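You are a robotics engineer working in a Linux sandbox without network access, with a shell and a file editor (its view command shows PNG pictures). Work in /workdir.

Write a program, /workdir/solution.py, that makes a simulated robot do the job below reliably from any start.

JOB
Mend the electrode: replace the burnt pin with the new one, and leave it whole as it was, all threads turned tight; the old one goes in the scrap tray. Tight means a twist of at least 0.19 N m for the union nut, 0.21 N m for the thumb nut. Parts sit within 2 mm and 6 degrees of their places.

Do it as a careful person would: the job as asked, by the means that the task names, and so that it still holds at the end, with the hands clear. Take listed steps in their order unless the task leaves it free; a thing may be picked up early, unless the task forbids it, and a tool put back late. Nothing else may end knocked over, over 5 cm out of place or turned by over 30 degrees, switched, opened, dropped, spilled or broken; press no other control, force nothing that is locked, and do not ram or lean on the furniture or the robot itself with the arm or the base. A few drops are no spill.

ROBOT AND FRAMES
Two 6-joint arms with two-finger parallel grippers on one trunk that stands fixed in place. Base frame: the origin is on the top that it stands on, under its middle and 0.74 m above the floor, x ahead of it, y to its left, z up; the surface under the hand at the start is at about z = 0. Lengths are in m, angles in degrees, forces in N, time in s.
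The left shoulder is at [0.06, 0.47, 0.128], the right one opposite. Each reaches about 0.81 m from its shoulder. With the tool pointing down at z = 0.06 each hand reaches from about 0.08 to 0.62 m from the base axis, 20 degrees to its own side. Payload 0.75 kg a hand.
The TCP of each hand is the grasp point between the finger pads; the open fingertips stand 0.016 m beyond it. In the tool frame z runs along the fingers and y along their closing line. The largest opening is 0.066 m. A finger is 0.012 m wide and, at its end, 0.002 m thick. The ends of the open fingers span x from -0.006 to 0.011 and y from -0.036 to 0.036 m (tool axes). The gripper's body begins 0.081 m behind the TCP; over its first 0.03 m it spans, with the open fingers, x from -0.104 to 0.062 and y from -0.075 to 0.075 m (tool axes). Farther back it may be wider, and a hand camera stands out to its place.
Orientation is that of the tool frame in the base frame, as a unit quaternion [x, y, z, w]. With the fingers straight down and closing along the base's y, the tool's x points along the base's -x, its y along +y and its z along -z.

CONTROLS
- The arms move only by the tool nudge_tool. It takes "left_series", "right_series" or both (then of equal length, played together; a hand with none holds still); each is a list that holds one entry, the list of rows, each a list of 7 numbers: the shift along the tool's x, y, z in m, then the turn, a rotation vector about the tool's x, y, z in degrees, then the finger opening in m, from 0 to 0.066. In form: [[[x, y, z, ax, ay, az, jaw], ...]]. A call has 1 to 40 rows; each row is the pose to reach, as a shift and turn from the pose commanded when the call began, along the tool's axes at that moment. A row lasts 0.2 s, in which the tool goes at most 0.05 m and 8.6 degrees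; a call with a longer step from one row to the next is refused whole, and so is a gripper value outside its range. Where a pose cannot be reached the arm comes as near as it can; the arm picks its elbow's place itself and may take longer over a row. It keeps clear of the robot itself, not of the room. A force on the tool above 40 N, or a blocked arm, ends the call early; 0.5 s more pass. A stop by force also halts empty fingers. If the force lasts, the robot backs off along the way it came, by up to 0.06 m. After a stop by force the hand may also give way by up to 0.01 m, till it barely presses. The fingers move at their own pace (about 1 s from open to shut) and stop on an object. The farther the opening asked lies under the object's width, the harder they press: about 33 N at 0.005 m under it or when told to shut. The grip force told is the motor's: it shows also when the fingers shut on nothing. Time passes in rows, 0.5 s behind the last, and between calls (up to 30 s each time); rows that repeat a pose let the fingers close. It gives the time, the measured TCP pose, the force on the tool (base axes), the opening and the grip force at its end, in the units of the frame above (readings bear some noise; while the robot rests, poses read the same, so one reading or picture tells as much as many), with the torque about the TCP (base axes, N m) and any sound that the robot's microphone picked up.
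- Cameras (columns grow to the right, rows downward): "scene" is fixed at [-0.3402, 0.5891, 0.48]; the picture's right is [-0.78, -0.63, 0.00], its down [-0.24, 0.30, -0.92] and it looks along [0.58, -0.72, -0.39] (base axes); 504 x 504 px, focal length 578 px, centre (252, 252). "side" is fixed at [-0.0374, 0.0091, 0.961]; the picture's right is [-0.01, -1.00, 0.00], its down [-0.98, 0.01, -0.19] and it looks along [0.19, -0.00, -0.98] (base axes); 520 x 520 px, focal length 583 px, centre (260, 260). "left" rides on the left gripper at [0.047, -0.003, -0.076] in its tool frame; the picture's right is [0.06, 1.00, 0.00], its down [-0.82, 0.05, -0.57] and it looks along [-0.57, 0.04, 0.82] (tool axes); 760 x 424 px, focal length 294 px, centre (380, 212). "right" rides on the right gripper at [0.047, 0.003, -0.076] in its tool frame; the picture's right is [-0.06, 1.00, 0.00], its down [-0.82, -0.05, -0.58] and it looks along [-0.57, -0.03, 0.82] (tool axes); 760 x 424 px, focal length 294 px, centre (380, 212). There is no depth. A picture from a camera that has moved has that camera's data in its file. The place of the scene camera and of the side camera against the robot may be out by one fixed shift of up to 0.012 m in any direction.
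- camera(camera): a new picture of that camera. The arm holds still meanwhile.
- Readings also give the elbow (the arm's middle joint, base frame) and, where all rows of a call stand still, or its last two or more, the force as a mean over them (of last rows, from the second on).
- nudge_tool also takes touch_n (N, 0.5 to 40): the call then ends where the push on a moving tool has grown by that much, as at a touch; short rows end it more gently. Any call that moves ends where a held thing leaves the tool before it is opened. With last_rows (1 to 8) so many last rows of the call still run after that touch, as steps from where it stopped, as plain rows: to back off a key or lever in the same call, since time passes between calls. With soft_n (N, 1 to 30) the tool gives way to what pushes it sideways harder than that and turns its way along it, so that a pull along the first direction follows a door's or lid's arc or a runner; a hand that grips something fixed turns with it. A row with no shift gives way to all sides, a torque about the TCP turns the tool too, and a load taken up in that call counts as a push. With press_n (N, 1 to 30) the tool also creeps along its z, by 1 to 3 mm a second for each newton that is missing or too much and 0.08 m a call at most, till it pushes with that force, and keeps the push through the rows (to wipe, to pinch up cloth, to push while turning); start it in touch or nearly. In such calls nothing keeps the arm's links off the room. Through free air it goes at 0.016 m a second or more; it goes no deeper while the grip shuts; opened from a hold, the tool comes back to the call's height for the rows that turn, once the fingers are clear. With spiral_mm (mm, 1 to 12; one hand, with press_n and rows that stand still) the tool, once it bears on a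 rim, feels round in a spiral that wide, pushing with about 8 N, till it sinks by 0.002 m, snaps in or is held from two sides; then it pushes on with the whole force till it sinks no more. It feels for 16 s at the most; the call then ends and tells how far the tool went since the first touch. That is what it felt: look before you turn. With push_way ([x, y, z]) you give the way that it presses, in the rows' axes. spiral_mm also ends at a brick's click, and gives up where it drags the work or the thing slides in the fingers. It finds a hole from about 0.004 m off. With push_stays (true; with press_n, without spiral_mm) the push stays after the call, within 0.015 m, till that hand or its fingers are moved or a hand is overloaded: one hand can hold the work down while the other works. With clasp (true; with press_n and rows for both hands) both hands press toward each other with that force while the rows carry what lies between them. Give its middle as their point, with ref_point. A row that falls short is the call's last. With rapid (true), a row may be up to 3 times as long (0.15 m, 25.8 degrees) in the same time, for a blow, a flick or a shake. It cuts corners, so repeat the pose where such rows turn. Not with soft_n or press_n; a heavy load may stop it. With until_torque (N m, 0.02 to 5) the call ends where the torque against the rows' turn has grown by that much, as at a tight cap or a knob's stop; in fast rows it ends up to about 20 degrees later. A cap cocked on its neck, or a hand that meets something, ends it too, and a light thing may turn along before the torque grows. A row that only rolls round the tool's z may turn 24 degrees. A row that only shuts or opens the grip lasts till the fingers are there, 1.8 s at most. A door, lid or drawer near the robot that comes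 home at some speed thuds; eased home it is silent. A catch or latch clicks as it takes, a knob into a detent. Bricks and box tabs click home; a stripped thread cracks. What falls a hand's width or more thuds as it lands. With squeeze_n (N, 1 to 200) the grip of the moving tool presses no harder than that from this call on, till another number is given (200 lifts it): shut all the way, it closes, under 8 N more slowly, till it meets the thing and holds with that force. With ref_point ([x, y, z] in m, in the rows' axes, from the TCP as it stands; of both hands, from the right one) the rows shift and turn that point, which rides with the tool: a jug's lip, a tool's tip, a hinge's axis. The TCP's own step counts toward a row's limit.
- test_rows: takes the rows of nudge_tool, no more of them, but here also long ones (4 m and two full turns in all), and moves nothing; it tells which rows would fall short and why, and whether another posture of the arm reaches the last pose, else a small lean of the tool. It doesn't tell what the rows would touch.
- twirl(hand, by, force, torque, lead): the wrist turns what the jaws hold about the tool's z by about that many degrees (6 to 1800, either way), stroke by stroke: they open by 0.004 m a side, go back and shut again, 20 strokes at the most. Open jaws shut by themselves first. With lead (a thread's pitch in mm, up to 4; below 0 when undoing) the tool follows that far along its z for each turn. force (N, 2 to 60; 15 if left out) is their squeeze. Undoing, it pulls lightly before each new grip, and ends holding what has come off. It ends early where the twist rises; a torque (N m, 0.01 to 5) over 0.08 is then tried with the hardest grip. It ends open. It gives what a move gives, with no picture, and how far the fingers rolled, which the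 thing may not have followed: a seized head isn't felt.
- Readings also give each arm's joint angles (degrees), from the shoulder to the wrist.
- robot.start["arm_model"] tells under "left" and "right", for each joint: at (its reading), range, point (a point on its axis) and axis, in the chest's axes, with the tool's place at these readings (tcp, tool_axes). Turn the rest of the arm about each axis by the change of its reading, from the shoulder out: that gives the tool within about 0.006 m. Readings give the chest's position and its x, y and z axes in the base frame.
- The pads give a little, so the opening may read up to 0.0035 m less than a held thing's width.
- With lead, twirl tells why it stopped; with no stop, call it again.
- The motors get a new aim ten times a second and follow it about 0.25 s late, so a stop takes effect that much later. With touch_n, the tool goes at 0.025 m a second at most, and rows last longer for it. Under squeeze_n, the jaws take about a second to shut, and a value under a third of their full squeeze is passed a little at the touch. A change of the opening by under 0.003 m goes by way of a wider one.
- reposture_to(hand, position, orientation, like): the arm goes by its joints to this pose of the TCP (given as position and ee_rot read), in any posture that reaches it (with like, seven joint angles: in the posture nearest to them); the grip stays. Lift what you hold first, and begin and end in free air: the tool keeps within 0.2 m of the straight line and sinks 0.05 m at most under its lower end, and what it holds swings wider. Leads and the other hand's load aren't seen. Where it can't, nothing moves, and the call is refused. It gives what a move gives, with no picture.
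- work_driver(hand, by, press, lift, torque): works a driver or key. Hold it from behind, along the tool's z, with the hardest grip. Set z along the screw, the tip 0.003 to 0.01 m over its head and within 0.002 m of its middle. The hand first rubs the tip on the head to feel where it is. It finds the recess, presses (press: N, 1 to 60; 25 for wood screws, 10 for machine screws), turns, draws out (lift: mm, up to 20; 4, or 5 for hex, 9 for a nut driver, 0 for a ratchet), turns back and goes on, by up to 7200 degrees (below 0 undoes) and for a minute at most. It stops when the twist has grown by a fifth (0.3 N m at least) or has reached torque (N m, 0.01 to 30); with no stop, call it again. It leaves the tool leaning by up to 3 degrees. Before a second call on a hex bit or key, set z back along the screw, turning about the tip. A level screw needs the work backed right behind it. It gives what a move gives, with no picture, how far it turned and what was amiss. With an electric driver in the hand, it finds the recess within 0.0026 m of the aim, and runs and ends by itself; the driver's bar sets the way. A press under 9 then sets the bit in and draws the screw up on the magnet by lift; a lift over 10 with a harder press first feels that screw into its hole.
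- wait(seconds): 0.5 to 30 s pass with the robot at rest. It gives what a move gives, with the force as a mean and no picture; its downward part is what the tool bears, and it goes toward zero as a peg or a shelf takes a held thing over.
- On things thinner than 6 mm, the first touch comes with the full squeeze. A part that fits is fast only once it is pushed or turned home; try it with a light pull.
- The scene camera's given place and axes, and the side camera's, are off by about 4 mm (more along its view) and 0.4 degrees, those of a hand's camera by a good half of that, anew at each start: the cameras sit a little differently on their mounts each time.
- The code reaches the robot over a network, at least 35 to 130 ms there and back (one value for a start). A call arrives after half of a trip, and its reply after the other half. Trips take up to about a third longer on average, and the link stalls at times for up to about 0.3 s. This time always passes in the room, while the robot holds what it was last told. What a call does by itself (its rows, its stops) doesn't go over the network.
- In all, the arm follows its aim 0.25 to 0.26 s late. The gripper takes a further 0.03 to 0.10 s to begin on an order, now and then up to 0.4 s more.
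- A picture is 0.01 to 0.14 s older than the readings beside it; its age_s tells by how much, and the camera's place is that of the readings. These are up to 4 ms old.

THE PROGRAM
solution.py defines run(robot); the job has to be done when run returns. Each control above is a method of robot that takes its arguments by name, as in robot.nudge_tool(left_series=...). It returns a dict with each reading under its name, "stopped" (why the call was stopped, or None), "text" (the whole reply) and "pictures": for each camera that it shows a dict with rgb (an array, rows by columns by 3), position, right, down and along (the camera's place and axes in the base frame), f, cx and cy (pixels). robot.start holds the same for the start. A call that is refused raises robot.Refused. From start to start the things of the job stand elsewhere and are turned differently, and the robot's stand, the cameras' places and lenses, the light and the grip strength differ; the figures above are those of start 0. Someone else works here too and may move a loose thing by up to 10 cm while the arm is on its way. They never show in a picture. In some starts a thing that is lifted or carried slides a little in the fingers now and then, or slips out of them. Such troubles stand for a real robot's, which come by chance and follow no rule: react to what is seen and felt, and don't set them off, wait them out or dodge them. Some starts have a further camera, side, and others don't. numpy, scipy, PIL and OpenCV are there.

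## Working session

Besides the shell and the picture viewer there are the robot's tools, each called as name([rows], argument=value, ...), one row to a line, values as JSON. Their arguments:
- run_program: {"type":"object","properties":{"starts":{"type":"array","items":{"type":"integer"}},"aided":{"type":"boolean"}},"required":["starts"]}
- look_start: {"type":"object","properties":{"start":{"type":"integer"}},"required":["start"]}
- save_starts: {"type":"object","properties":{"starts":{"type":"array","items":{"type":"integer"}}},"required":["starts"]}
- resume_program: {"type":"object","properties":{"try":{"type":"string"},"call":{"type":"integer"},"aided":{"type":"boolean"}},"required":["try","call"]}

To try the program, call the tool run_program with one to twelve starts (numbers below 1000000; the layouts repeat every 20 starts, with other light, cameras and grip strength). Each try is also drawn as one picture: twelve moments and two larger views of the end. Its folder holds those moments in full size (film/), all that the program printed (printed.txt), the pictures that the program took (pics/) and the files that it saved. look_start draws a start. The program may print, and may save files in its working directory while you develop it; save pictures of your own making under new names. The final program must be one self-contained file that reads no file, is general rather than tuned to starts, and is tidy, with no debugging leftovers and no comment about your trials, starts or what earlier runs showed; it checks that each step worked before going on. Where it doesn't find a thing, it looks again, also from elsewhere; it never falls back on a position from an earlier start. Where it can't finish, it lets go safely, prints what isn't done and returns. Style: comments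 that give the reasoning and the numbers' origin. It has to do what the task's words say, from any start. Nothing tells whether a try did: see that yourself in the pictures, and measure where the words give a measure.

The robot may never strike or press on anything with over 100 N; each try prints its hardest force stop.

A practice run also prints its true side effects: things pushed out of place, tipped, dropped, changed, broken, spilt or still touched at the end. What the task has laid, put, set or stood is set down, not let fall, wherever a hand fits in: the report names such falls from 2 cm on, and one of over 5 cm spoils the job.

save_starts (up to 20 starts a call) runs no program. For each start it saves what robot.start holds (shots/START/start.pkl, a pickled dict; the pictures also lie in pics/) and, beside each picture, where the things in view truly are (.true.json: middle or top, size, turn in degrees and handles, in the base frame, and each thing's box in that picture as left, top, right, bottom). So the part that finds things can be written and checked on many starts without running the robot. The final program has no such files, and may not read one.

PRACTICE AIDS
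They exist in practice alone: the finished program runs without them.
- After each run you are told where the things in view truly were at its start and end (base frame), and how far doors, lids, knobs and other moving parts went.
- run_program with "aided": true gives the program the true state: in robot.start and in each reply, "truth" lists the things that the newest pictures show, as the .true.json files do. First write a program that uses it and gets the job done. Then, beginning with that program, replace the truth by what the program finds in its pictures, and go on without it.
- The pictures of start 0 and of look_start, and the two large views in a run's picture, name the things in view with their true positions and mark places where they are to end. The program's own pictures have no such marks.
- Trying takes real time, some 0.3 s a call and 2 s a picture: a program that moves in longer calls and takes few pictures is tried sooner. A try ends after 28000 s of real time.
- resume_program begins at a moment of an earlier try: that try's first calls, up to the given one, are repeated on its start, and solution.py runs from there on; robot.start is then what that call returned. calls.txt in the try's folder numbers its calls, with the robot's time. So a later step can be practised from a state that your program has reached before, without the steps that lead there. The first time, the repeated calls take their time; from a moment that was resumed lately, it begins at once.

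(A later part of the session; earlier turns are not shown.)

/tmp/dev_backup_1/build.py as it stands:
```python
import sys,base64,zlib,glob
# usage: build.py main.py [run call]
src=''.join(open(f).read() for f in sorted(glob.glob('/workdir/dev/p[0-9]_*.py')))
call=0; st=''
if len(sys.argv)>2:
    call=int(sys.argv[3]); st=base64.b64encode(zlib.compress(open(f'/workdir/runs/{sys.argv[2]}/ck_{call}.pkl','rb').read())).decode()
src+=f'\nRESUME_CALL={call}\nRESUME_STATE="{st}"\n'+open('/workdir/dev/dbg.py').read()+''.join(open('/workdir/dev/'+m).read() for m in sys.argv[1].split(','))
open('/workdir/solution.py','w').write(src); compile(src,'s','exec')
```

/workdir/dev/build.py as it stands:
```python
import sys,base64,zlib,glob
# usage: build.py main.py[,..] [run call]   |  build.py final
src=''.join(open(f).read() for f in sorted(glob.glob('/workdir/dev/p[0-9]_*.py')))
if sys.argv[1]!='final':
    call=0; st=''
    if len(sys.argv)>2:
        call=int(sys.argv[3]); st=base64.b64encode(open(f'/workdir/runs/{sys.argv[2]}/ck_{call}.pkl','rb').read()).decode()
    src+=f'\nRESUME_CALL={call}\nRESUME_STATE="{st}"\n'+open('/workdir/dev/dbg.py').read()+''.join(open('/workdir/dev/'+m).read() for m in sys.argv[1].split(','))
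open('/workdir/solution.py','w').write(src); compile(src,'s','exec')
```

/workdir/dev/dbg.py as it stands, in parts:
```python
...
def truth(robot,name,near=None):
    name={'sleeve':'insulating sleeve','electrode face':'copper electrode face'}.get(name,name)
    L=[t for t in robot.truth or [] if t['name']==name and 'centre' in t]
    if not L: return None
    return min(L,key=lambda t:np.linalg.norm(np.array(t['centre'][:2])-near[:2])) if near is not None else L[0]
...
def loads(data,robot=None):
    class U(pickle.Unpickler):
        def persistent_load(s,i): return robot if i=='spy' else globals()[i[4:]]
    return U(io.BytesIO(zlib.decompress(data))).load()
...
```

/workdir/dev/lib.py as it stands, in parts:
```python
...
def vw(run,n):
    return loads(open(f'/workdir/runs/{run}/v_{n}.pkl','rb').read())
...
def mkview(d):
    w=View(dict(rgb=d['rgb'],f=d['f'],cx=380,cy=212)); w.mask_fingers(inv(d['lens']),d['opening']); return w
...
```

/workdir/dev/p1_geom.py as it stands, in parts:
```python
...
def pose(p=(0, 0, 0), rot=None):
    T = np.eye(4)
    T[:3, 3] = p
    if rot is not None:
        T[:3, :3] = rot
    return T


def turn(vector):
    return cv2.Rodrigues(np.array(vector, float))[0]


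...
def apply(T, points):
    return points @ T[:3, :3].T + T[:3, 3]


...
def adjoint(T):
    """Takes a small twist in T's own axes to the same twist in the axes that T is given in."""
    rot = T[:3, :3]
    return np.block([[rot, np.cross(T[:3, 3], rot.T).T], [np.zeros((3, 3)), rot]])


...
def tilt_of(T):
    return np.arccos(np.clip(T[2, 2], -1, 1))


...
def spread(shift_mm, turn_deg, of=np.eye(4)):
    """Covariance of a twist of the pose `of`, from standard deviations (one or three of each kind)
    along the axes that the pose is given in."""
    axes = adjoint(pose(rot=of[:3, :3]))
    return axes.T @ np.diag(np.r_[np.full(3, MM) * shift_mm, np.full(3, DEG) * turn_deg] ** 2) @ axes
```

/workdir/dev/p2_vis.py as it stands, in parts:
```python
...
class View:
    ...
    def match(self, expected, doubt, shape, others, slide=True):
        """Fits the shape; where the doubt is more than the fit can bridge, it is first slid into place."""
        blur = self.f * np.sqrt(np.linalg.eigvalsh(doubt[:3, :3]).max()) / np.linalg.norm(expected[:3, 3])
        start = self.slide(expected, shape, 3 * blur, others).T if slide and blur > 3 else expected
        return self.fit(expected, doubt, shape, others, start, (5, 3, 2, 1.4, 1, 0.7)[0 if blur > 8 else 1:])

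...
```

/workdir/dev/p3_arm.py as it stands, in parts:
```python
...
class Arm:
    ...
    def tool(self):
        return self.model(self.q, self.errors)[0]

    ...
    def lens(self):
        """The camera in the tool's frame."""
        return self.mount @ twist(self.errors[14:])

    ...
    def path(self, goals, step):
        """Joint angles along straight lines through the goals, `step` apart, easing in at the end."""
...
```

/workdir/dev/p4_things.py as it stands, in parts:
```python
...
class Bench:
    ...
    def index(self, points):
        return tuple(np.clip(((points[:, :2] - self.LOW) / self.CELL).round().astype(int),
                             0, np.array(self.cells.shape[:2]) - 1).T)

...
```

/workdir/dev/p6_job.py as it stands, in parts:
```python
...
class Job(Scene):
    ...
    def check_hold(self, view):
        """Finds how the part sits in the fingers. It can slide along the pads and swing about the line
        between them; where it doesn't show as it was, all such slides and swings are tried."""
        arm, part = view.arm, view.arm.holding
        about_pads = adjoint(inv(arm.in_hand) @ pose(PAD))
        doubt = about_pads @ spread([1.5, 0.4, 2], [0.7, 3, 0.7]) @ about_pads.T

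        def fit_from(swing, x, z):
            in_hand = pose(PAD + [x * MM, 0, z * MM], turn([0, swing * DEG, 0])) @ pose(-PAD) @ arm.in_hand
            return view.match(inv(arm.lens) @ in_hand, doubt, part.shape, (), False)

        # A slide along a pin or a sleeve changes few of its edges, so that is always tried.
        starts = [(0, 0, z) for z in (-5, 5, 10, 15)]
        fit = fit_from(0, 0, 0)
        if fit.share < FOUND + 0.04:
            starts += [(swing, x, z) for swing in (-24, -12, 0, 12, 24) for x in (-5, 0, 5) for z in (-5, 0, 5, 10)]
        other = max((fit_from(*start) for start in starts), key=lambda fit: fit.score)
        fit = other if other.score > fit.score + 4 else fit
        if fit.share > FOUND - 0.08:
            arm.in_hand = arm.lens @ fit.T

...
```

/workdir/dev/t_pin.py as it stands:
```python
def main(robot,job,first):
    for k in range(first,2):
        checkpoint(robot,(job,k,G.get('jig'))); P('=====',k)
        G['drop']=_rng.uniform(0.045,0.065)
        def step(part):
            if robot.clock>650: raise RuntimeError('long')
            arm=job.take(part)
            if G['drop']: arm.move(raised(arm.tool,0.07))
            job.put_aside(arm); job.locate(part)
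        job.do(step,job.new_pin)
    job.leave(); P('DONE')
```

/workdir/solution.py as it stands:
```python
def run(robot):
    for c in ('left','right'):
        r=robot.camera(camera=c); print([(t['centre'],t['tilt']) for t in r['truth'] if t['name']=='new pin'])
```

```bash
cd /workdir; cat > dev/o15.py <<'E'
import sys,re,time; sys.path.insert(0,'/workdir/dev')
from lib import *
from multiprocessing import Pool
def one(a):
    run,n=a
    job,_,_=loads(open(f'/workdir/runs/{run}/ck_15.pkl','rb').read())
    d=vw(run,n); view=mkview(d); arm=view.arm=[x for x in job.arms if x.name==d['arm']][0]; view.q=arm.q=d['q']; arm.errors=d['errors']
    if d['holding'] is None: return None
    part=job.things[d['holding']]; arm.in_hand=d['in_hand']
    if 'pin' not in part.name: return None
    class R: truth=d['truth']
    t=truth(R,part.name)
    if not t: return None
    about_pads = adjoint(inv(arm.in_hand) @ pose(PAD))
    doubt = about_pads @ spread([1.5, 0.4, 2], [0.7, 3, 0.7]) @ about_pads.T
    def fit_from(swing, x, z):
        in_hand = pose(PAD + [x * MM, 0, z * MM], turn([0, swing * DEG, 0])) @ pose(-PAD) @ arm.in_hand
        return view.match(inv(arm.lens) @ in_hand, doubt, part.shape, (), False)
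    def s(T):
        T=d['base']@arm.tool@T; return f"{(apply(T,part.middle)-t['centre'])[2]*1000:5.1f} {tilt_of(T)/DEG-t['tilt']:4.0f}"
    f0=fit_from(0,0,0); f1=max((fit_from(0,0,z) for z in (-5,5,10,15)),key=lambda f:f.score)
    f2=max((fit_from(swing, x, z) for swing in (-24, -12, 0, 12, 24) for x in (-5, 0, 5) for z in (-5, 0, 5, 10)),key=lambda f:f.score)
    return f"{run[1:3]}_{run[-2:]} {n:4} {part.name[0]} lean {180-tilt_of(arm.tool)/DEG:2.0f} prior {s(arm.in_hand)} | "+' | '.join(f"{f.share:.2f}/{f.count:3} {s(arm.lens@f.T)}" for f in (f0,f1,f2))
J=[]
for f in sorted(glob.glob(f'/workdir/runs/0[12][0-9]*/dev.txt')):
    run=f.split('/')[-2]
    if not glob.glob(f'/workdir/runs/{run}/ck_15.pkl') or run<'018': continue
    for l in open(f):
        m=re.match(r'(\d+) \d+s hold .*pin at',l)
        if m: J.append((run,int(m[1])))
with Pool(2) as p:
    for r in p.map(one,J):
        if r: print(r)
E
time python3 dev/o15.py
```

```text
18_t1  221 b lean  0 prior   1.8   -1 | 0.82/124   0.9   -0 | 0.81/126   2.6   -0 | 0.80/132   3.9    1
18_t1  238 n lean  1 prior  -1.6    1 | 0.75/105  -1.1    1 | 0.74/105   0.8    0 | 0.75/105  -1.1    1
18_12  216 b lean  0 prior   1.6   -1 | 0.83/103   1.2   -0 | 0.83/101  -0.8    0 | 0.79/137  -4.0   18
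18_12  235 n lean  0 prior  -0.7    1 | 0.74/105  -0.5    1 | 0.72/110   1.6    0 | 0.74/105  -0.5    1
18_14  212 b lean  0 prior  -0.1   -1 | 0.82/113   0.1   -0 | 0.81/112  -1.7   -0 | 0.79/143  -4.7   17
18_14  227 n lean  1 prior  -0.1   -0 | 0.72/113   0.3    0 | 0.74/107  -1.6    0 | 0.74/107  -1.6    0
18_t2  203 b lean  1 prior   2.5   -0 | 0.80/112   1.8    0 | 0.77/119   3.5    1 | 0.80/112   1.8    0
18_t2  218 n lean  1 prior  -0.7   -0 | 0.78/113   0.1    0 | 0.77/118   1.8    1 | 0.77/118   1.8    1
18_t5  227 b lean  0 prior   2.0   -0 | 0.82/110   0.9   -1 | 0.83/110  -1.0   -0 | 0.83/110  -1.0   -0
18_t5  244 n lean  0 prior  -1.3    0 | 0.74/104  -1.0    0 | 0.73/106  -3.0    1 | 0.74/104  -1.0    0
18_t9  205 b lean  1 prior   2.0   -0 | 0.80/107   1.8   -0 | 0.78/112   3.7   -0 | 0.80/107   1.8   -0
18_t9  221 n lean  0 prior  -0.8   -1 | 0.74/105   0.3   -0 | 0.73/110   2.3    0 | 0.73/110   2.3    0
22_28  225 b lean  0 prior  17.2   -1 | 0.49/119  13.6    0 | 0.72/129   0.2    0 | 0.69/133   2.5    1
22_28  230 b lean  1 prior  10.5   -1 | 0.52/126   6.5    2 | 0.68/126  -0.5    0 | 0.68/126  -0.5    0
22_28  236 b lean  3 prior   3.3   -3 | 0.65/127   2.9   -2 | 0.70/127  -0.7    0 | 0.70/127  -0.7    0
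22_28  250 b lean  0 prior   2.6   -1 | 0.80/110   1.8   -0 | 0.82/107  -0.3    0 | 0.82/107  -0.3    0
22_28  318 n lean 47 prior   1.5    1 | 0.59/121   1.5   -1 | 0.60/121   1.9   -2 | 0.60/121   1.9   -2
22_33  284 b lean  1 prior   1.4   -0 | 0.79/103   1.4    0 | 0.79/104  -0.3    0 | 0.75/128  -3.7   14
22_37  273 b lean  0 prior   1.8    0 | 0.81/113   1.5    0 | 0.81/118   3.2    1 | 0.81/118   3.2    1
23_28  190 n lean  1 prior  -1.2   -1 | 0.69/109  -1.0   -1 | 0.68/110   0.9    0 | 0.69/109  -1.0   -1
23_28  205 n lean  1 prior  13.4   -1 | 0.47/128  11.3    1 | 0.76/144   0.3   -1 | 0.76/144   0.3   -1
23_28  211 n lean  4 prior   8.8   -4 | 0.64/152   6.1   -3 | 0.73/146   2.3   -0 | 0.73/146   2.3   -0
23_28  216 n lean  4 prior   6.3   -4 | 0.79/147   3.0   -1 | 0.80/143   1.4   -0 | 0.79/147   3.0   -1
23_28  229 n lean  0 prior   0.4    0 | 0.76/122   0.0    0 | 0.75/122   1.6    0 | 0.75/127   3.1    1
23_35   78 n lean  0 prior   0.1   -1 | 0.59/113   1.4    2 | 0.64/125  -2.3   -1 | 0.65/132   3.4    1
23_35   93 n lean  0 prior   6.8    0 | 0.58/122   5.3    4 | 0.71/125   1.0    0 | 0.71/125   1.0    0
23_35  107 n lean  0 prior   0.9    0 | 0.68/121   0.7    0 | 0.63/122  -1.8    1 | 0.68/121   0.7    0
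23_37   58 n lean  1 prior   3.1   -1 | 0.70/110   2.0   -0 | 0.69/116   4.1    0 | 0.73/118  -2.9   10
23_37   75 n lean  1 prior  15.1   -3 | 0.49/123  12.8   -0 | 0.80/132   1.7   -0 | 0.80/132   1.7   -0
23_37   81 n lean  3 prior   6.4   -3 | 0.68/130   4.5   -2 | 0.76/132   0.8   -0 | 0.76/132   0.8   -0
23_37   86 n lean  3 prior   4.9   -3 | 0.69/128   4.1   -3 | 0.78/127   0.6    1 | 0.78/127   0.6    1
24_22   75 n lean 50 prior  -0.4    3 | 0.73/113  -0.8    1 | 0.73/115   0.6   -0 | 0.73/115   0.6   -0
24_22  102 n lean 48 prior  -0.1    1 | 0.73/107   0.7   -1 | 0.74/107   1.3   -2 | 0.74/107   1.3   -2
24_22  130 n lean 49 prior   0.4   -1 | 0.64/115   1.5   -2 | 0.64/114   1.9   -2 | 0.64/115   1.5   -2
24_22  152 n lean 49 prior   1.4   -3 | 0.70/105   1.5   -4 | 0.72/102   0.5   -4 | 0.74/105   0.1    1
24_25   53 n lean 44 prior   1.1    1 | 0.48/108  -1.1    4 | 0.47/115   0.4   -1 | 0.49/106  -0.8   10
24_25  106 n lean 46 prior   2.8   -1 | 0.48/103   2.2   -2 | 0.47/104   1.2   -1 | 0.49/107   3.2   -2
24_25  151 n lean 63 prior  -0.9    2 | 0.61/143   0.4    4 | 0.54/158   2.1    2 | 0.61/143   0.4    4
24_25  181 n lean 47 prior  -0.0   -1 | 0.42/109   1.4    0 | 0.42/111   2.2   -1 | 0.43/109  -2.2   -2
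24_25  273 n lean 46 prior   3.3    1 | 0.35/103   2.6   -1 | 0.34/102   0.9    2 | 0.37/ 94  -3.6  -10
24_25  302 n lean 47 prior  -0.4    6 | 0.40/105  -1.4    8 | 0.37/108   0.9    6 | 0.44/108  -1.2   -3
24_25  330 n lean 45 prior  -2.1    5 | 0.43/107  -1.6    6 | 0.45/110   0.7    1 | 0.47/112   0.8   -5
24_32   48 n lean  1 prior   1.9   -1 | 0.77/120   0.6   -1 | 0.76/120   2.4   -1 | 0.77/120   0.6   -1
24_32  218 n lean 46 prior   1.3   -1 | 0.60/107   1.4   -2 | 0.61/104   0.9   -2 | 0.61/104   0.9   -2
24_32  244 n lean 59 prior   1.6    1 | 0.64/149   1.3    2 | 0.64/148   1.5    2 | 0.64/149   1.3    2
24_32  272 n lean 46 prior   0.9    1 | 0.70/102   1.3   -3 | 0.75/ 98   1.6    0 | 0.75/ 97   0.9    1
24_32  288 n lean  0 prior   0.4   -1 | 0.78/115   0.6   -0 | 0.78/119   2.3   -0 | 0.78/118   2.1   -0
24_33   88 n lean 50 prior   0.4    0 | 0.71/105   1.3    0 | 0.71/106   2.0   -1 | 0.71/106   2.0   -1
25_22   58 n lean 48 prior   1.0    2 | 0.72/ 99   0.5   -3 | 0.73/106   0.6    0 | 0.73/106   0.6    0
25_22   86 n lean 60 prior   3.2    0 | 0.62/150   0.9    2 | 0.65/150   0.6    2 | 0.65/150   0.6    2
25_22  115 n lean 47 prior   2.1   -1 | 0.75/ 87  -0.0    0 | 0.66/ 87   1.0   -1 | 0.75/ 87  -0.0    0
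25_22  133 n lean  0 prior   0.6   -1 | 0.59/114   0.4   -0 | 0.56/ 99   5.0    3 | 0.59/114   0.4   -0
25_22  176 n lean 50 prior  -0.0   -1 | 0.58/ 99   0.1    1 | 0.63/ 94   0.1   -1 | 0.68/108   8.7   23
25_22  185 n lean 24 prior   9.3  -24 | 0.14/117  10.0  -24 | 0.52/164   5.0  -23 | 0.52/164   5.0  -23
25_22  192 n lean 24 prior   5.3  -24 | 0.35/151   5.4  -25 | 0.47/149  10.8  -24 | 0.74/ 95   1.6    0
25_22  210 n lean  0 prior   1.3    0 | 0.50/105   2.1    3 | 0.54/107   5.7    4 | 0.58/154  -6.8   14
25_25   61 n lean 58 prior   1.0    3 | 0.69/139   0.9    0 | 0.70/139   0.8    0 | 0.70/139   0.8    1
25_25   87 n lean 47 prior   2.0   -1 | 0.65/ 97   2.3   -0 | 0.64/101   3.4   -1 | 0.64/101   3.4   -1
25_32   47 n lean  1 prior   4.2   -1 | 0.68/111   2.4   -1 | 0.70/110   0.3    0 | 0.70/110   0.3    0
25_32   87 n lean 48 prior   2.9   -1 | 0.63/ 97   2.3   -1 | 0.59/102   3.2   -2 | 0.63/ 97   2.3   -1
25_32  110 n lean 50 prior   2.4   -0 | 0.56/ 87   1.8    2 | 0.59/ 85   0.1    1 | 0.62/ 83  -1.4    0
25_32  127 n lean  1 prior   0.7   -1 | 0.77/ 99   0.8   -1 | 0.76/106   2.5   -0 | 0.76/106   2.5   -0
28_22   61 n lean 46 prior   0.4    2 | 0.72/112   1.0    0 | 0.73/106   0.3    1 | 0.72/112   1.0    0
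28_25   61 n lean 44 prior   0.4   -5 | 0.33/ 71  -0.3   -5 | 0.47/ 82 -11.0   -3 | 0.69/ 81   0.3    6
28_25   67 n lean 33 prior   3.2  -15 | 0.44/ 72   4.3  -13 | 0.50/ 58  -4.4  -15 | 0.62/ 88   1.1    0
28_25   87 n lean  0 prior   0.8   -1 | 0.81/110   1.1   -1 | 0.79/115   2.8   -0 | 0.81/110   1.1   -1
28_33   57 n lean 46 prior   2.2    1 | 0.44/108   0.3   -1 | 0.39/108   3.1   -3 | 0.45/102  -1.4   -1
29_22   44 n lean  1 prior   9.8   -1 | 0.61/129   5.5    2 | 0.64/123   1.2   -0 | 0.64/123   1.2   -0
29_22   50 n lean  2 prior   5.3   -2 | 0.54/127   3.7   -1 | 0.56/122   1.6   -0 | 0.56/122   1.6   -0
29_22   55 n lean  1 prior   3.1   -1 | 0.58/127   2.0   -0 | 0.58/122   0.0    1 | 0.58/127   2.0   -0
29_22  101 n lean 44 prior   4.7   -5 | 0.53/ 98   2.3   -4 | 0.54/ 97   0.9   -4 | 0.56/ 97  -2.7    2
29_22  128 n lean 49 prior   2.7    1 | 0.53/ 95   1.2    2 | 0.54/ 92   2.1    0 | 0.61/ 85   0.8   25
29_22  150 n lean 43 prior   3.0    1 | 0.65/132   0.4    1 | 0.62/135   0.9    0 | 0.65/132   0.4    1
29_22  166 n lean  0 prior   1.2    0 | 0.65/115   1.1    0 | 0.56/114  -1.6    1 | 0.65/115   1.1    0
29_25   51 n lean 44 prior   0.2    1 | 0.48/105  -2.2   -2 | 0.50/105  -4.3   -2 | 0.60/ 96  -8.8   26
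29_25   78 n lean 46 prior  -1.4    2 | 0.64/101  -0.9   -0 | 0.58/ 98  -1.9    1 | 0.64/101  -0.9   -0
29_25  100 n lean 59 prior   0.4   -3 | 0.77/147   0.9    3 | 0.75/147   1.0    3 | 0.77/147   0.9    2
29_25  117 n lean  0 prior   0.0    0 | 0.79/109  -0.1    0 | 0.77/110   1.7    1 | 0.79/109  -0.1    0
29_25  194 n lean 44 prior   1.9  -10 | 0.68/142   0.5   -5 | 0.68/140   0.0   -5 | 0.70/146   0.9   -5
29_25  210 n lean  1 prior  -0.0   -1 | 0.79/112  -0.0   -0 | 0.77/118   1.6   -0 | 0.79/115   1.5   -0
29_32   50 n lean 41 prior   1.8   -0 | 0.65/125  -0.1    1 | 0.64/127   0.3    1 | 0.65/125  -0.1    1
29_32   65 n lean  0 prior  -0.0   -1 | 0.76/106   0.2   -1 | 0.77/110   1.9   -0 | 0.76/113   3.6    0
29_32  104 n lean 44 prior   2.0   -1 | 0.66/136   1.3   -3 | 0.67/129   0.9   -3 | 0.70/128  -0.9    2
29_32  123 n lean  1 prior   0.3   -1 | 0.75/103   0.2   -0 | 0.75/105  -1.7    0 | 0.74/111   3.6    1
real	0m28.294s
user	0m52.999s
sys	0m0.630s
```

```bash
cd /workdir; python3 - <<'E'
p='dev/p6_job.py'; s=open(p).read()
old=s[s.index("        # A slide along a pin or a sleeve changes"):s.index("        if fit.share > FOUND - 0.08:\n            arm.in_hand")]
new="""        def best(starts):
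            return max((fit_from(*start) for start in starts), key=lambda fit: fit.score)

        # A slide along a pin or a sleeve changes few of its edges, so that is always tried.
        fit, slid = fit_from(0, 0, 0), best((0, 0, z) for z in (-5, 5, 10, 15))
        fit = slid if slid.score > fit.score + 4 else fit
        if fit.share < FOUND + 0.04:
            swung = best(itertools.product((-24, -12, 0, 12, 24), (-5, 0, 5), (-5, 0, 5, 10)))
            fit = swung if swung.share > fit.share + 0.15 else fit   # the best of so many gains 0.1 by chance
"""
open(p,'w').write(s.replace(old,new))
E
time python3 dev/o10.py '0[12][89023]' | cut -c1-170; python3 dev/build.py hooks.py,t_drop.py,t_pin.py
```

```text
172 mean time 0.10662306048149287
burnt pin 12 rms new [0.87, 0.59, 1.22, 0.3] old [0.94, 0.61, 3.39]
electrode face 17 rms new [0.75, 0.63, 0.54, 0.55] old [0.75, 0.7, 0.94]
new pin 41 rms new [1.65, 1.84, 1.58, 1.66] old [1.96, 2.35, 2.99]
sleeve 17 rms new [1.31, 0.51, 1.4, 0.97] old [1.27, 0.5, 1.42]
spatter guard 17 rms new [0.92, 0.88, 0.73, 0.58] old [0.93, 0.88, 0.72]
thumb nut 51 rms new [0.76, 0.73, 1.29, 35.36] old [0.75, 0.71, 1.29]
union nut 17 rms new [0.72, 0.63, 0.98, 0.52] old [0.71, 0.62, 0.97]
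019_start10 178 thumb nut before [-2.5  3.  -0.1] old [-3.   2.1  0.9] new [-3.   2.1  0.9] -1
019_start17 90 thumb nut before [-0.1  0.2 -4.6] old [-0.8  0.5 -4.9] new [-0.8  0.5 -4.9] -179
019_start17 105 thumb nut before [-0.9  0.9 -3.6] old [-0.7  0.7 -5.2] new [-0.7  0.7 -5.2] -178
022_start28 225 burnt pin before [-1.6  0.2 17.2] old [-1.   0.4 10.1] new [-0.6  0.6  0.2] 0
022_start28 230 burnt pin before [-1.1  1.2 10.5] old [-0.8  0.9  3.2] new [-0.4  0.8 -0.5] 0
022_start28 236 burnt pin before [-1.4  1.4  3.3] old [-1.3  1.2  2.9] new [-1.1  1.1 -0.7] 0
022_start33 268 sleeve before [-0.6  0.4  4. ] old [0.  0.2 1.9] new [ 1.4  0.4 -1.5] 2
022_start37 199 electrode face before [ 0.1 -0.8 14.3] old [-0.2 -1.4  3.2] new [ 0.2 -0.6 -0.1] 0
023_start28 205 new pin before [-0.1 -0.1 13.4] old [-2.9  0.   8.6] new [-0.3 -0.1  0.3] -1
023_start28 211 new pin before [-1.3 -1.   8.8] old [-0.2 -0.9  6.1] new [ 0.1 -0.9  2.3] 0
023_start28 216 new pin before [-0.7 -0.3  6.3] old [-0.3 -0.3  3. ] new [-0.3 -0.3  3. ] -1
023_start35 93 new pin before [ 0.5 -1.   6.8] old [ 0.  -1.1  1. ] new [ 0.  -1.1  1. ] 0
023_start37 75 new pin before [-0.9 -1.2 15.1] old [-1.3 -0.1  6.8] new [-0.9 -0.3  1.7] 0
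023_start37 81 new pin before [-0.3  0.6  6.4] old [0.2 0.  4.5] new [0.4 0.  0.8] 0
023_start37 86 new pin before [ 0.8 -1.2  4.9] old [ 1.2 -1.2  4.1] new [ 1.4 -1.2  0.6] 1
028_start25 61 new pin before [-0.4 -3.8  0.4] old [  3.3 -10.    0.3] new [  3.3 -10.    0.3] 6
028_start25 67 new pin before [ 7.1 -2.4  3.2] old [-2.2 -2.5  1.1] new [-2.2 -2.5  1.1] 0
029_start22 44 new pin before [-1.   0.7  9.8] old [-1.9  0.7  5.5] new [-1.9  0.7  5.5] 2
029_start22 50 new pin before [-1.8  0.1  5.3] old [-1.2  0.1  3.7] new [-1.2  0.1  3.7] -1
029_start22 101 new pin before [ 1.7 -0.2  4.7] old [ 1.4 -0.3  2.3] new [ 1.4 -0.3  2.3] -4
029_start22 128 new pin before [-1.1 -2.2  2.7] old [-2.6 -3.2  0.8] new [ 0.5 -1.4  1.2] 2
029_start25 51 new pin before [-0.2  0.7  0.2] old [-5.5  8.9 -8.8] new [-0.2  0.7  0.2] 1
029_start32 50 new pin before [ 4.  -2.9  1.8] old [ 3.6 -2.3 -0.1] new [ 3.6 -2.3 -0.1] 1
029_start32 65 new pin before [ 4.5 -2.2 -0. ] old [ 4.6 -2.   0.2] new [ 4.6 -2.   0.2] -1
029_start32 104 new pin before [2.  0.5 2. ] old [ 3.1 -1.4  1.3] new [ 3.1 -1.4  1.3] -3
029_start32 123 new pin before [ 4.  -2.   0.3] old [ 4.2 -1.9  0.2] new [ 4.2 -1.9  0.2] 0
real	0m14.713s
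user	0m23.367s
sys	0m1.428s
```

run_program(starts=[22,25,32,33], aided=true)

```text
start 22: the program ran to its end; ended at 281 s after 130 calls; force stops 0; side effects: none; picture: runs/032_start22/film.png
truly, at the start (base frame, m): new pin middle [0.21, -0.19, 0.037], turned -90.0 degrees; copper electrode face middle [0.15, 0.0, 0.074], turned -90.0 degrees; spatter guard middle [0.15, 0.0, 0.077], turned -90.0 degrees; union nut middle [0.15, 0.0, 0.061], turned -90.0 degrees; thumb nut middle [0.15, 0.058, 0.091], turned -90.0 degrees; thumb nut middle [0.15, -0.058, 0.091], turned -90.0 degrees; burnt pin middle [0.15, 0.0, 0.073], turned -90.0 degrees; scrap tray top [0.21, 0.26, 0.004], turned -87.0 degrees; leaflet middle [0.452, 0.028, 0.133], turned -92.0 degrees; scrap tray middle [0.21, 0.26, 0.014], turned -87.0 degrees
truly, at the end (base frame, m): new pin middle [0.331, -0.374, 0.033], turned 45.0 degrees; copper electrode face middle [0.15, 0.0, 0.074], turned -90.0 degrees; spatter guard middle [0.15, 0.0, 0.077], turned -90.0 degrees; union nut middle [0.15, 0.0, 0.061], turned -90.0 degrees; thumb nut middle [0.15, 0.058, 0.091], turned -90.0 degrees; thumb nut middle [0.15, -0.058, 0.091], turned -90.0 degrees; burnt pin middle [0.15, 0.0, 0.073], turned -90.0 degrees; scrap tray top [0.21, 0.26, 0.004], turned -87.0 degrees; scrap tray middle [0.21, 0.26, 0.014], turned -87.0 degrees; leaflet middle [0.452, 0.028, 0.133], turned -92.0 degrees
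2 retries; 4 searches; 129 277s measure True 0.74 153 new pin at [ 331.6 -375.1   35. ] tilt 0.2 err [  | 130 281s DONE | real 351 cpu 28

start 25: the program ran to its end; ended at 358 s after 150 calls; force stops 0; side effects: none; picture: runs/032_start25/film.png
truly, at the start (base frame, m): new pin middle [0.09, 0.19, 0.037], turned 90.0 degrees; copper electrode face middle [0.15, 0.0, 0.074], turned 90.0 degrees; spatter guard middle [0.15, 0.0, 0.077], turned 90.0 degrees; union nut middle [0.15, 0.0, 0.061], turned 90.0 degrees; thumb nut middle [0.15, -0.058, 0.091], turned 90.0 degrees; thumb nut middle [0.15, 0.058, 0.091], turned 90.0 degrees; burnt pin middle [0.15, 0.0, 0.073], turned 90.0 degrees; scrap tray top [0.09, -0.26, 0.004], turned 93.0 degrees; scrap tray middle [0.09, -0.26, 0.014], turned 93.0 degrees
truly, at the end (base frame, m): new pin middle [0.231, 0.25, 0.033], turned 20.0 degrees; copper electrode face middle [0.15, 0.0, 0.074], turned 90.0 degrees; spatter guard middle [0.15, 0.0, 0.077], turned 90.0 degrees; union nut middle [0.15, 0.0, 0.061], turned 90.0 degrees; thumb nut middle [0.15, -0.058, 0.091], turned 90.0 degrees; thumb nut middle [0.15, 0.058, 0.091], turned 90.0 degrees; burnt pin middle [0.15, 0.0, 0.073], turned 90.0 degrees; scrap tray top [0.09, -0.26, 0.004], turned 93.0 degrees; scrap tray middle [0.09, -0.26, 0.014], turned 93.0 degrees
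2 retries; 5 searches; 149 354s measure True 0.92 142 new pin at [231.1 251.   32.6] tilt 0.2 err [ 0.1 | 150 358s DONE | real 457 cpu 54

start 32: the program ran to its end; ended at 1009 s after 302 calls; force stops 0; side effects: none; picture: runs/032_start32/film.png
truly, at the start (base frame, m): new pin middle [0.04, 0.19, 0.037], turned 90.0 degrees; copper electrode face middle [0.1, 0.0, 0.074], turned 90.0 degrees; spatter guard middle [0.1, 0.0, 0.077], turned 90.0 degrees; union nut middle [0.1, 0.0, 0.061], turned 90.0 degrees; thumb nut middle [0.1, -0.058, 0.091], turned 90.0 degrees; thumb nut middle [0.1, 0.058, 0.091], turned 90.0 degrees; burnt pin middle [0.1, 0.0, 0.073], turned 90.0 degrees; scrap tray top [0.04, -0.26, 0.004], turned 93.0 degrees; scrap tray middle [0.04, -0.26, 0.014], turned 93.0 degrees
truly, at the end (base frame, m): new pin middle [-0.039, 0.078, 0.007], turned 107.0 degrees; copper electrode face middle [0.1, 0.0, 0.074], turned 90.0 degrees; spatter guard middle [0.1, 0.0, 0.077], turned 90.0 degrees; union nut middle [0.1, 0.0, 0.061], turned 90.0 degrees; thumb nut middle [0.1, -0.058, 0.091], turned 90.0 degrees; thumb nut middle [0.1, 0.058, 0.091], turned 90.0 degrees; burnt pin middle [0.1, 0.0, 0.073], turned 90.0 degrees; scrap tray top [0.04, -0.26, 0.004], turned 93.0 degrees; leaflet middle [-0.226, 0.043, 0.133], turned 75.0 degrees; scrap tray middle [0.04, -0.26, 0.014], turned 93.0 degrees
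3 retries; 14 searches; RuntimeError: long | real 1231 cpu 240

start 33: the program ran to its end; ended at 294 s after 133 calls; force stops 1, the hardest at 42 N; side effects: none; picture: runs/032_start33/film.png
truly, at the start (base frame, m): new pin middle [0.21, -0.19, 0.037], turned -90.0 degrees; copper electrode face middle [0.15, 0.0, 0.074], turned -90.0 degrees; spatter guard middle [0.15, 0.0, 0.077], turned -90.0 degrees; union nut middle [0.15, 0.0, 0.061], turned -90.0 degrees; thumb nut middle [0.15, 0.058, 0.091], turned -90.0 degrees; thumb nut middle [0.15, -0.058, 0.091], turned -90.0 degrees; burnt pin middle [0.15, 0.0, 0.073], turned -90.0 degrees; scrap tray top [0.21, 0.26, 0.004], turned -87.0 degrees; leaflet middle [0.358, -0.111, 0.133], turned -97.0 degrees; scrap tray middle [0.21, 0.26, 0.014], turned -87.0 degrees
truly, at the end (base frame, m): new pin middle [0.08, -0.196, 0.033], turned -132.0 degrees; copper electrode face middle [0.15, 0.0, 0.074], turned -90.0 degrees; spatter guard middle [0.15, 0.0, 0.077], turned -90.0 degrees; union nut middle [0.15, 0.0, 0.061], turned -90.0 degrees; thumb nut middle [0.15, 0.058, 0.091], turned -90.0 degrees; thumb nut middle [0.15, -0.058, 0.091], turned -90.0 degrees; burnt pin middle [0.15, 0.0, 0.073], turned -90.0 degrees; scrap tray top [0.21, 0.26, 0.004], turned -87.0 degrees; scrap tray middle [0.21, 0.26, 0.014], turned -87.0 degrees; leaflet middle [0.358, -0.111, 0.133], turned -97.0 degrees
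2 retries; 4 searches; 132 290s measure True 0.67 148 new pin at [  79.2 -195.5   34.1] tilt 0.1 err [- | 133 294s DONE | real 363 cpu 40
```

```bash
cd /workdir; ls dev; wc -l dev/p*.py; cat dev/build.py; tail -60 runs/032_start32/dev.txt
```

```text
a1.py
a10.py
a11.py
a2.py
a3.py
a4.py
a4b.py
a5.py
a6.py
a7.py
a8.py
a9.py
base0.py
build.py
bundle.py
dbg.py
e1.py
e2.py
final_v1.txt
hooks.py
hs.py
kin.py
lag.py
lag2.py
lag3.py
lag4.py
lag5.py
lib.py
m0.py
m1.py
m2.py
m3.py
m4.py
m5.py
m6.py
mont.py
o1.py
o10.py
o11.py
o12.py
o13.py
o14.py
o15.py
o2.py
o3.py
o4.py
o5.py
o6.py
o7.py
o8.py
o9.py
p1_geom.py
p2_vis.py
p3_arm.py
p4_things.py
p5_scene.py
p6_job.py
pl.py
pp.py
pv.py
s1.py
t_drop.py
t_pin.py
t_rows.py
t_survey.py
vis.py
   88 dev/p1_geom.py
  313 dev/p2_vis.py
  303 dev/p3_arm.py
  189 dev/p4_things.py
  379 dev/p5_scene.py
  499 dev/p6_job.py
   10 dev/pl.py
    8 dev/pp.py
    7 dev/pv.py
 1796 total
import sys,base64,zlib,glob
# usage: build.py main.py[,..] [run call]   |  build.py final
src=''.join(open(f).read() for f in sorted(glob.glob('/workdir/dev/p[0-9]_*.py')))
if sys.argv[1]!='final':
    call=0; st=''
    if len(sys.argv)>2:
        call=int(sys.argv[3]); st=base64.b64encode(open(f'/workdir/runs/{sys.argv[2]}/ck_{call}.pkl','rb').read()).decode()
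    src+=f'\nRESUME_CALL={call}\nRESUME_STATE="{st}"\n'+open('/workdir/dev/dbg.py').read()+''.join(open('/workdir/dev/'+m).read() for m in sys.argv[1].split(','))
open('/workdir/solution.py','w').write(src); compile(src,'s','exec')
197 646s lower -0.00067786999914499 entry miss [-0.6 -0.7] end miss [0.3 1.3 0.7] F [0.4, 0.0, -1.1]
199 654s stood new pin at [ 32.7 103.6   6.4] tilt 93.3 err [-0.3  3.6 -0.6] true tilt 94 yaw 114.0
199 654s SEARCH new pin at [ 32.7 103.6   6.4] tilt 93.3 err [-0.3  3.6 -0.6] true tilt 94 yaw 114.0
204 669s inspect False [ 63.8 114.5  33. ] 
210 690s inspect True [ 32.2 103.    6.3] new pin at [ 33.8 101.4   5.9] tilt 92.5 err [ 0.8  1.4 -1.1] true tilt 94 yaw 114.0
212 696s measure True 0.64 108 new pin at [ 33.4 102.2   6.1] tilt 92.5 err [ 0.4  2.2 -0.9] true tilt 94 yaw 114.0 moved [-0.8  2.2  0.1]
212 696s STAND_UP new pin at [ 33.4 102.2   6.1] tilt 92.5 err [ 0.4  2.2 -0.9] true tilt 94 yaw 114.0
212 696s DRAG new pin at [ 33.4 102.2   6.7] tilt 92.5 err [ 0.4  2.2 -0.3] true tilt 94 yaw 114.0
215 710s lower -0.0009720737477353671 entry miss [-0.4 -0.8] end miss [0.3 0.2 1. ] F [-1.6, -3.0, -2.3]
217 718s stood new pin at [ 33.4 102.2   6.7] tilt 92.5 err [1.4 0.2 0.7] true tilt 94 yaw 112.0
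217 718s SEARCH new pin at [ 33.4 102.2   6.7] tilt 92.5 err [1.4 0.2 0.7] true tilt 94 yaw 112.0
222 733s inspect False [ 64.7 112.6  33. ] 
228 755s inspect True [ 30.9 104.6   6.3] new pin at [ 32.8 103.5   5.7] tilt 92.5 err [ 0.8  1.5 -0.3] true tilt 94 yaw 112.0
230 760s measure True 0.59 111 new pin at [ 31.5 104.6   6. ] tilt 92.4 err [-0.5  2.6 -0. ] true tilt 94 yaw 112.0 moved [-1.7  2.4  0.3]
230 760s STAND_UP new pin at [ 31.5 104.6   6. ] tilt 92.4 err [-0.5  2.6 -0. ] true tilt 94 yaw 112.0
230 760s DRAG new pin at [ 31.5 104.6   6.8] tilt 92.4 err [-0.5  2.6  0.8] true tilt 94 yaw 112.0
233 774s lower -5.846968874631889e-05 entry miss [-0.1 -0.3] end miss [0.1 1.7 0.1] F [-0.6, 0.9, 1.3]
235 781s stood new pin at [ 31.5 104.6   6.8] tilt 92.4 err [ 7.5 -1.4  0.8] true tilt 94 yaw 110.0
235 781s SEARCH new pin at [ 31.5 104.6   6.8] tilt 92.4 err [ 7.5 -1.4  0.8] true tilt 94 yaw 110.0
240 798s inspect False [ 62.5 115.9  33. ] 
246 820s inspect True [ 21.2 109.1   6.4] new pin at [ 23.3 108.2   6.6] tilt 93.2 err [-0.7  2.2  0.6] true tilt 94 yaw 110.0
248 827s measure True 0.74 116 new pin at [ 23.1 108.2   6.9] tilt 93.1 err [-0.9  2.2  0.9] true tilt 94 yaw 110.0 moved [-0.2  0.1  0.3]
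248 827s STAND_UP new pin at [ 23.1 108.2   6.9] tilt 93.1 err [-0.9  2.2  0.9] true tilt 94 yaw 110.0
248 827s DRAG new pin at [ 23.1 108.2   6.9] tilt 93.1 err [-0.9  2.2  0.9] true tilt 94 yaw 110.0
252 842s lower -0.0006331893486113856 entry miss [0.2 0.1] end miss [-0.3  1.4  0.6] F [0.5, 1.4, 0.9]
254 849s stood new pin at [ 23.1 108.2   6.9] tilt 93.1 err [18.1  1.2  0.9] true tilt 94 yaw -48.0
254 849s SEARCH new pin at [ 23.1 108.2   6.9] tilt 93.1 err [18.1  1.2  0.9] true tilt 94 yaw -48.0
259 866s inspect False [ 53.6 120.8  33. ] 
265 886s inspect False [45.1 79.3 43.6] 
269 896s inspect True [  3.7 109.7   6. ] new pin at [  5.1 109.3   5.6] tilt 94.3 err [ 0.1  2.3 -0.4] true tilt 94 yaw -48.0
271 900s measure True 0.73 128 new pin at [  5.7 109.1   5. ] tilt 94.3 err [ 0.7  2.1 -1. ] true tilt 94 yaw -48.0 moved [ 0.6 -0.1 -0.6]
271 900s STAND_UP new pin at [  5.7 109.1   5. ] tilt 94.3 err [ 0.7  2.1 -1. ] true tilt 94 yaw -48.0
271 900s DRAG new pin at [  5.7 109.1   6.3] tilt 94.3 err [0.7 2.1 0.3] true tilt 94 yaw -48.0
275 920s lower -0.0006017779656035983 entry miss [-0.1 -0.7] end miss [0.4 1.2 0.6] F [0.9, 3.5, 0.1]
277 927s stood new pin at [  5.7 109.1   6.3] tilt 94.3 err [27.7  7.1 -0.7] true tilt 94 yaw 89.0
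277 927s SEARCH new pin at [  5.7 109.1   6.3] tilt 94.3 err [27.7  7.1 -0.7] true tilt 94 yaw 89.0
282 945s inspect False [ 36.3 121.3  33. ] 
288 965s inspect False [43.3 80.1 43.2] 
292 978s inspect True [-24.  105.8   6. ] new pin at [-21.9 104.6   4.9] tilt 93.3 err [ 0.1  2.6 -2.1] true tilt 94 yaw 89.0
294 984s measure True 0.68 127 new pin at [-21.7 104.5   4.3] tilt 93.4 err [ 0.3  2.5 -2.7] true tilt 94 yaw 89.0 moved [ 0.3 -0.3 -0.6]
294 984s STAND_UP new pin at [-21.7 104.5   4.3] tilt 93.4 err [ 0.3  2.5 -2.7] true tilt 94 yaw 89.0
294 984s DRAG new pin at [-21.7 104.5   6.4] tilt 93.4 err [ 0.3  2.5 -0.6] true tilt 94 yaw 89.0
298 998s lower -0.0003121097716286235 entry miss [ 0.3 -0.7] end miss [0.2 1.5 0.3] F [-1.4, -1.0, -0.2]
300 1005s stood new pin at [-21.7 104.5   6.4] tilt 93.4 err [17.3 26.5 -0.6] true tilt 94 yaw 107.0
the new pin will not stand; trying again
Traceback (most recent call last):
  File "solution.py", line 1874, in run
    main(robot,job,first)
    ~~~~^^^^^^^^^^^^^^^^^
  File "solution.py", line 1926, in main
    job.do(step,job.new_pin)
    ~~~~~~^^^^^^^^^^^^^^^^^^
  File "solution.py", line 1731, in do
    return step(part)
  File "solution.py", line 1922, in step
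    if robot.clock>650: raise RuntimeError('long')
                        ^^^^^^^^^^^^^^^^^^^^^^^^^^
RuntimeError: long

real 1231 cpu 240
```

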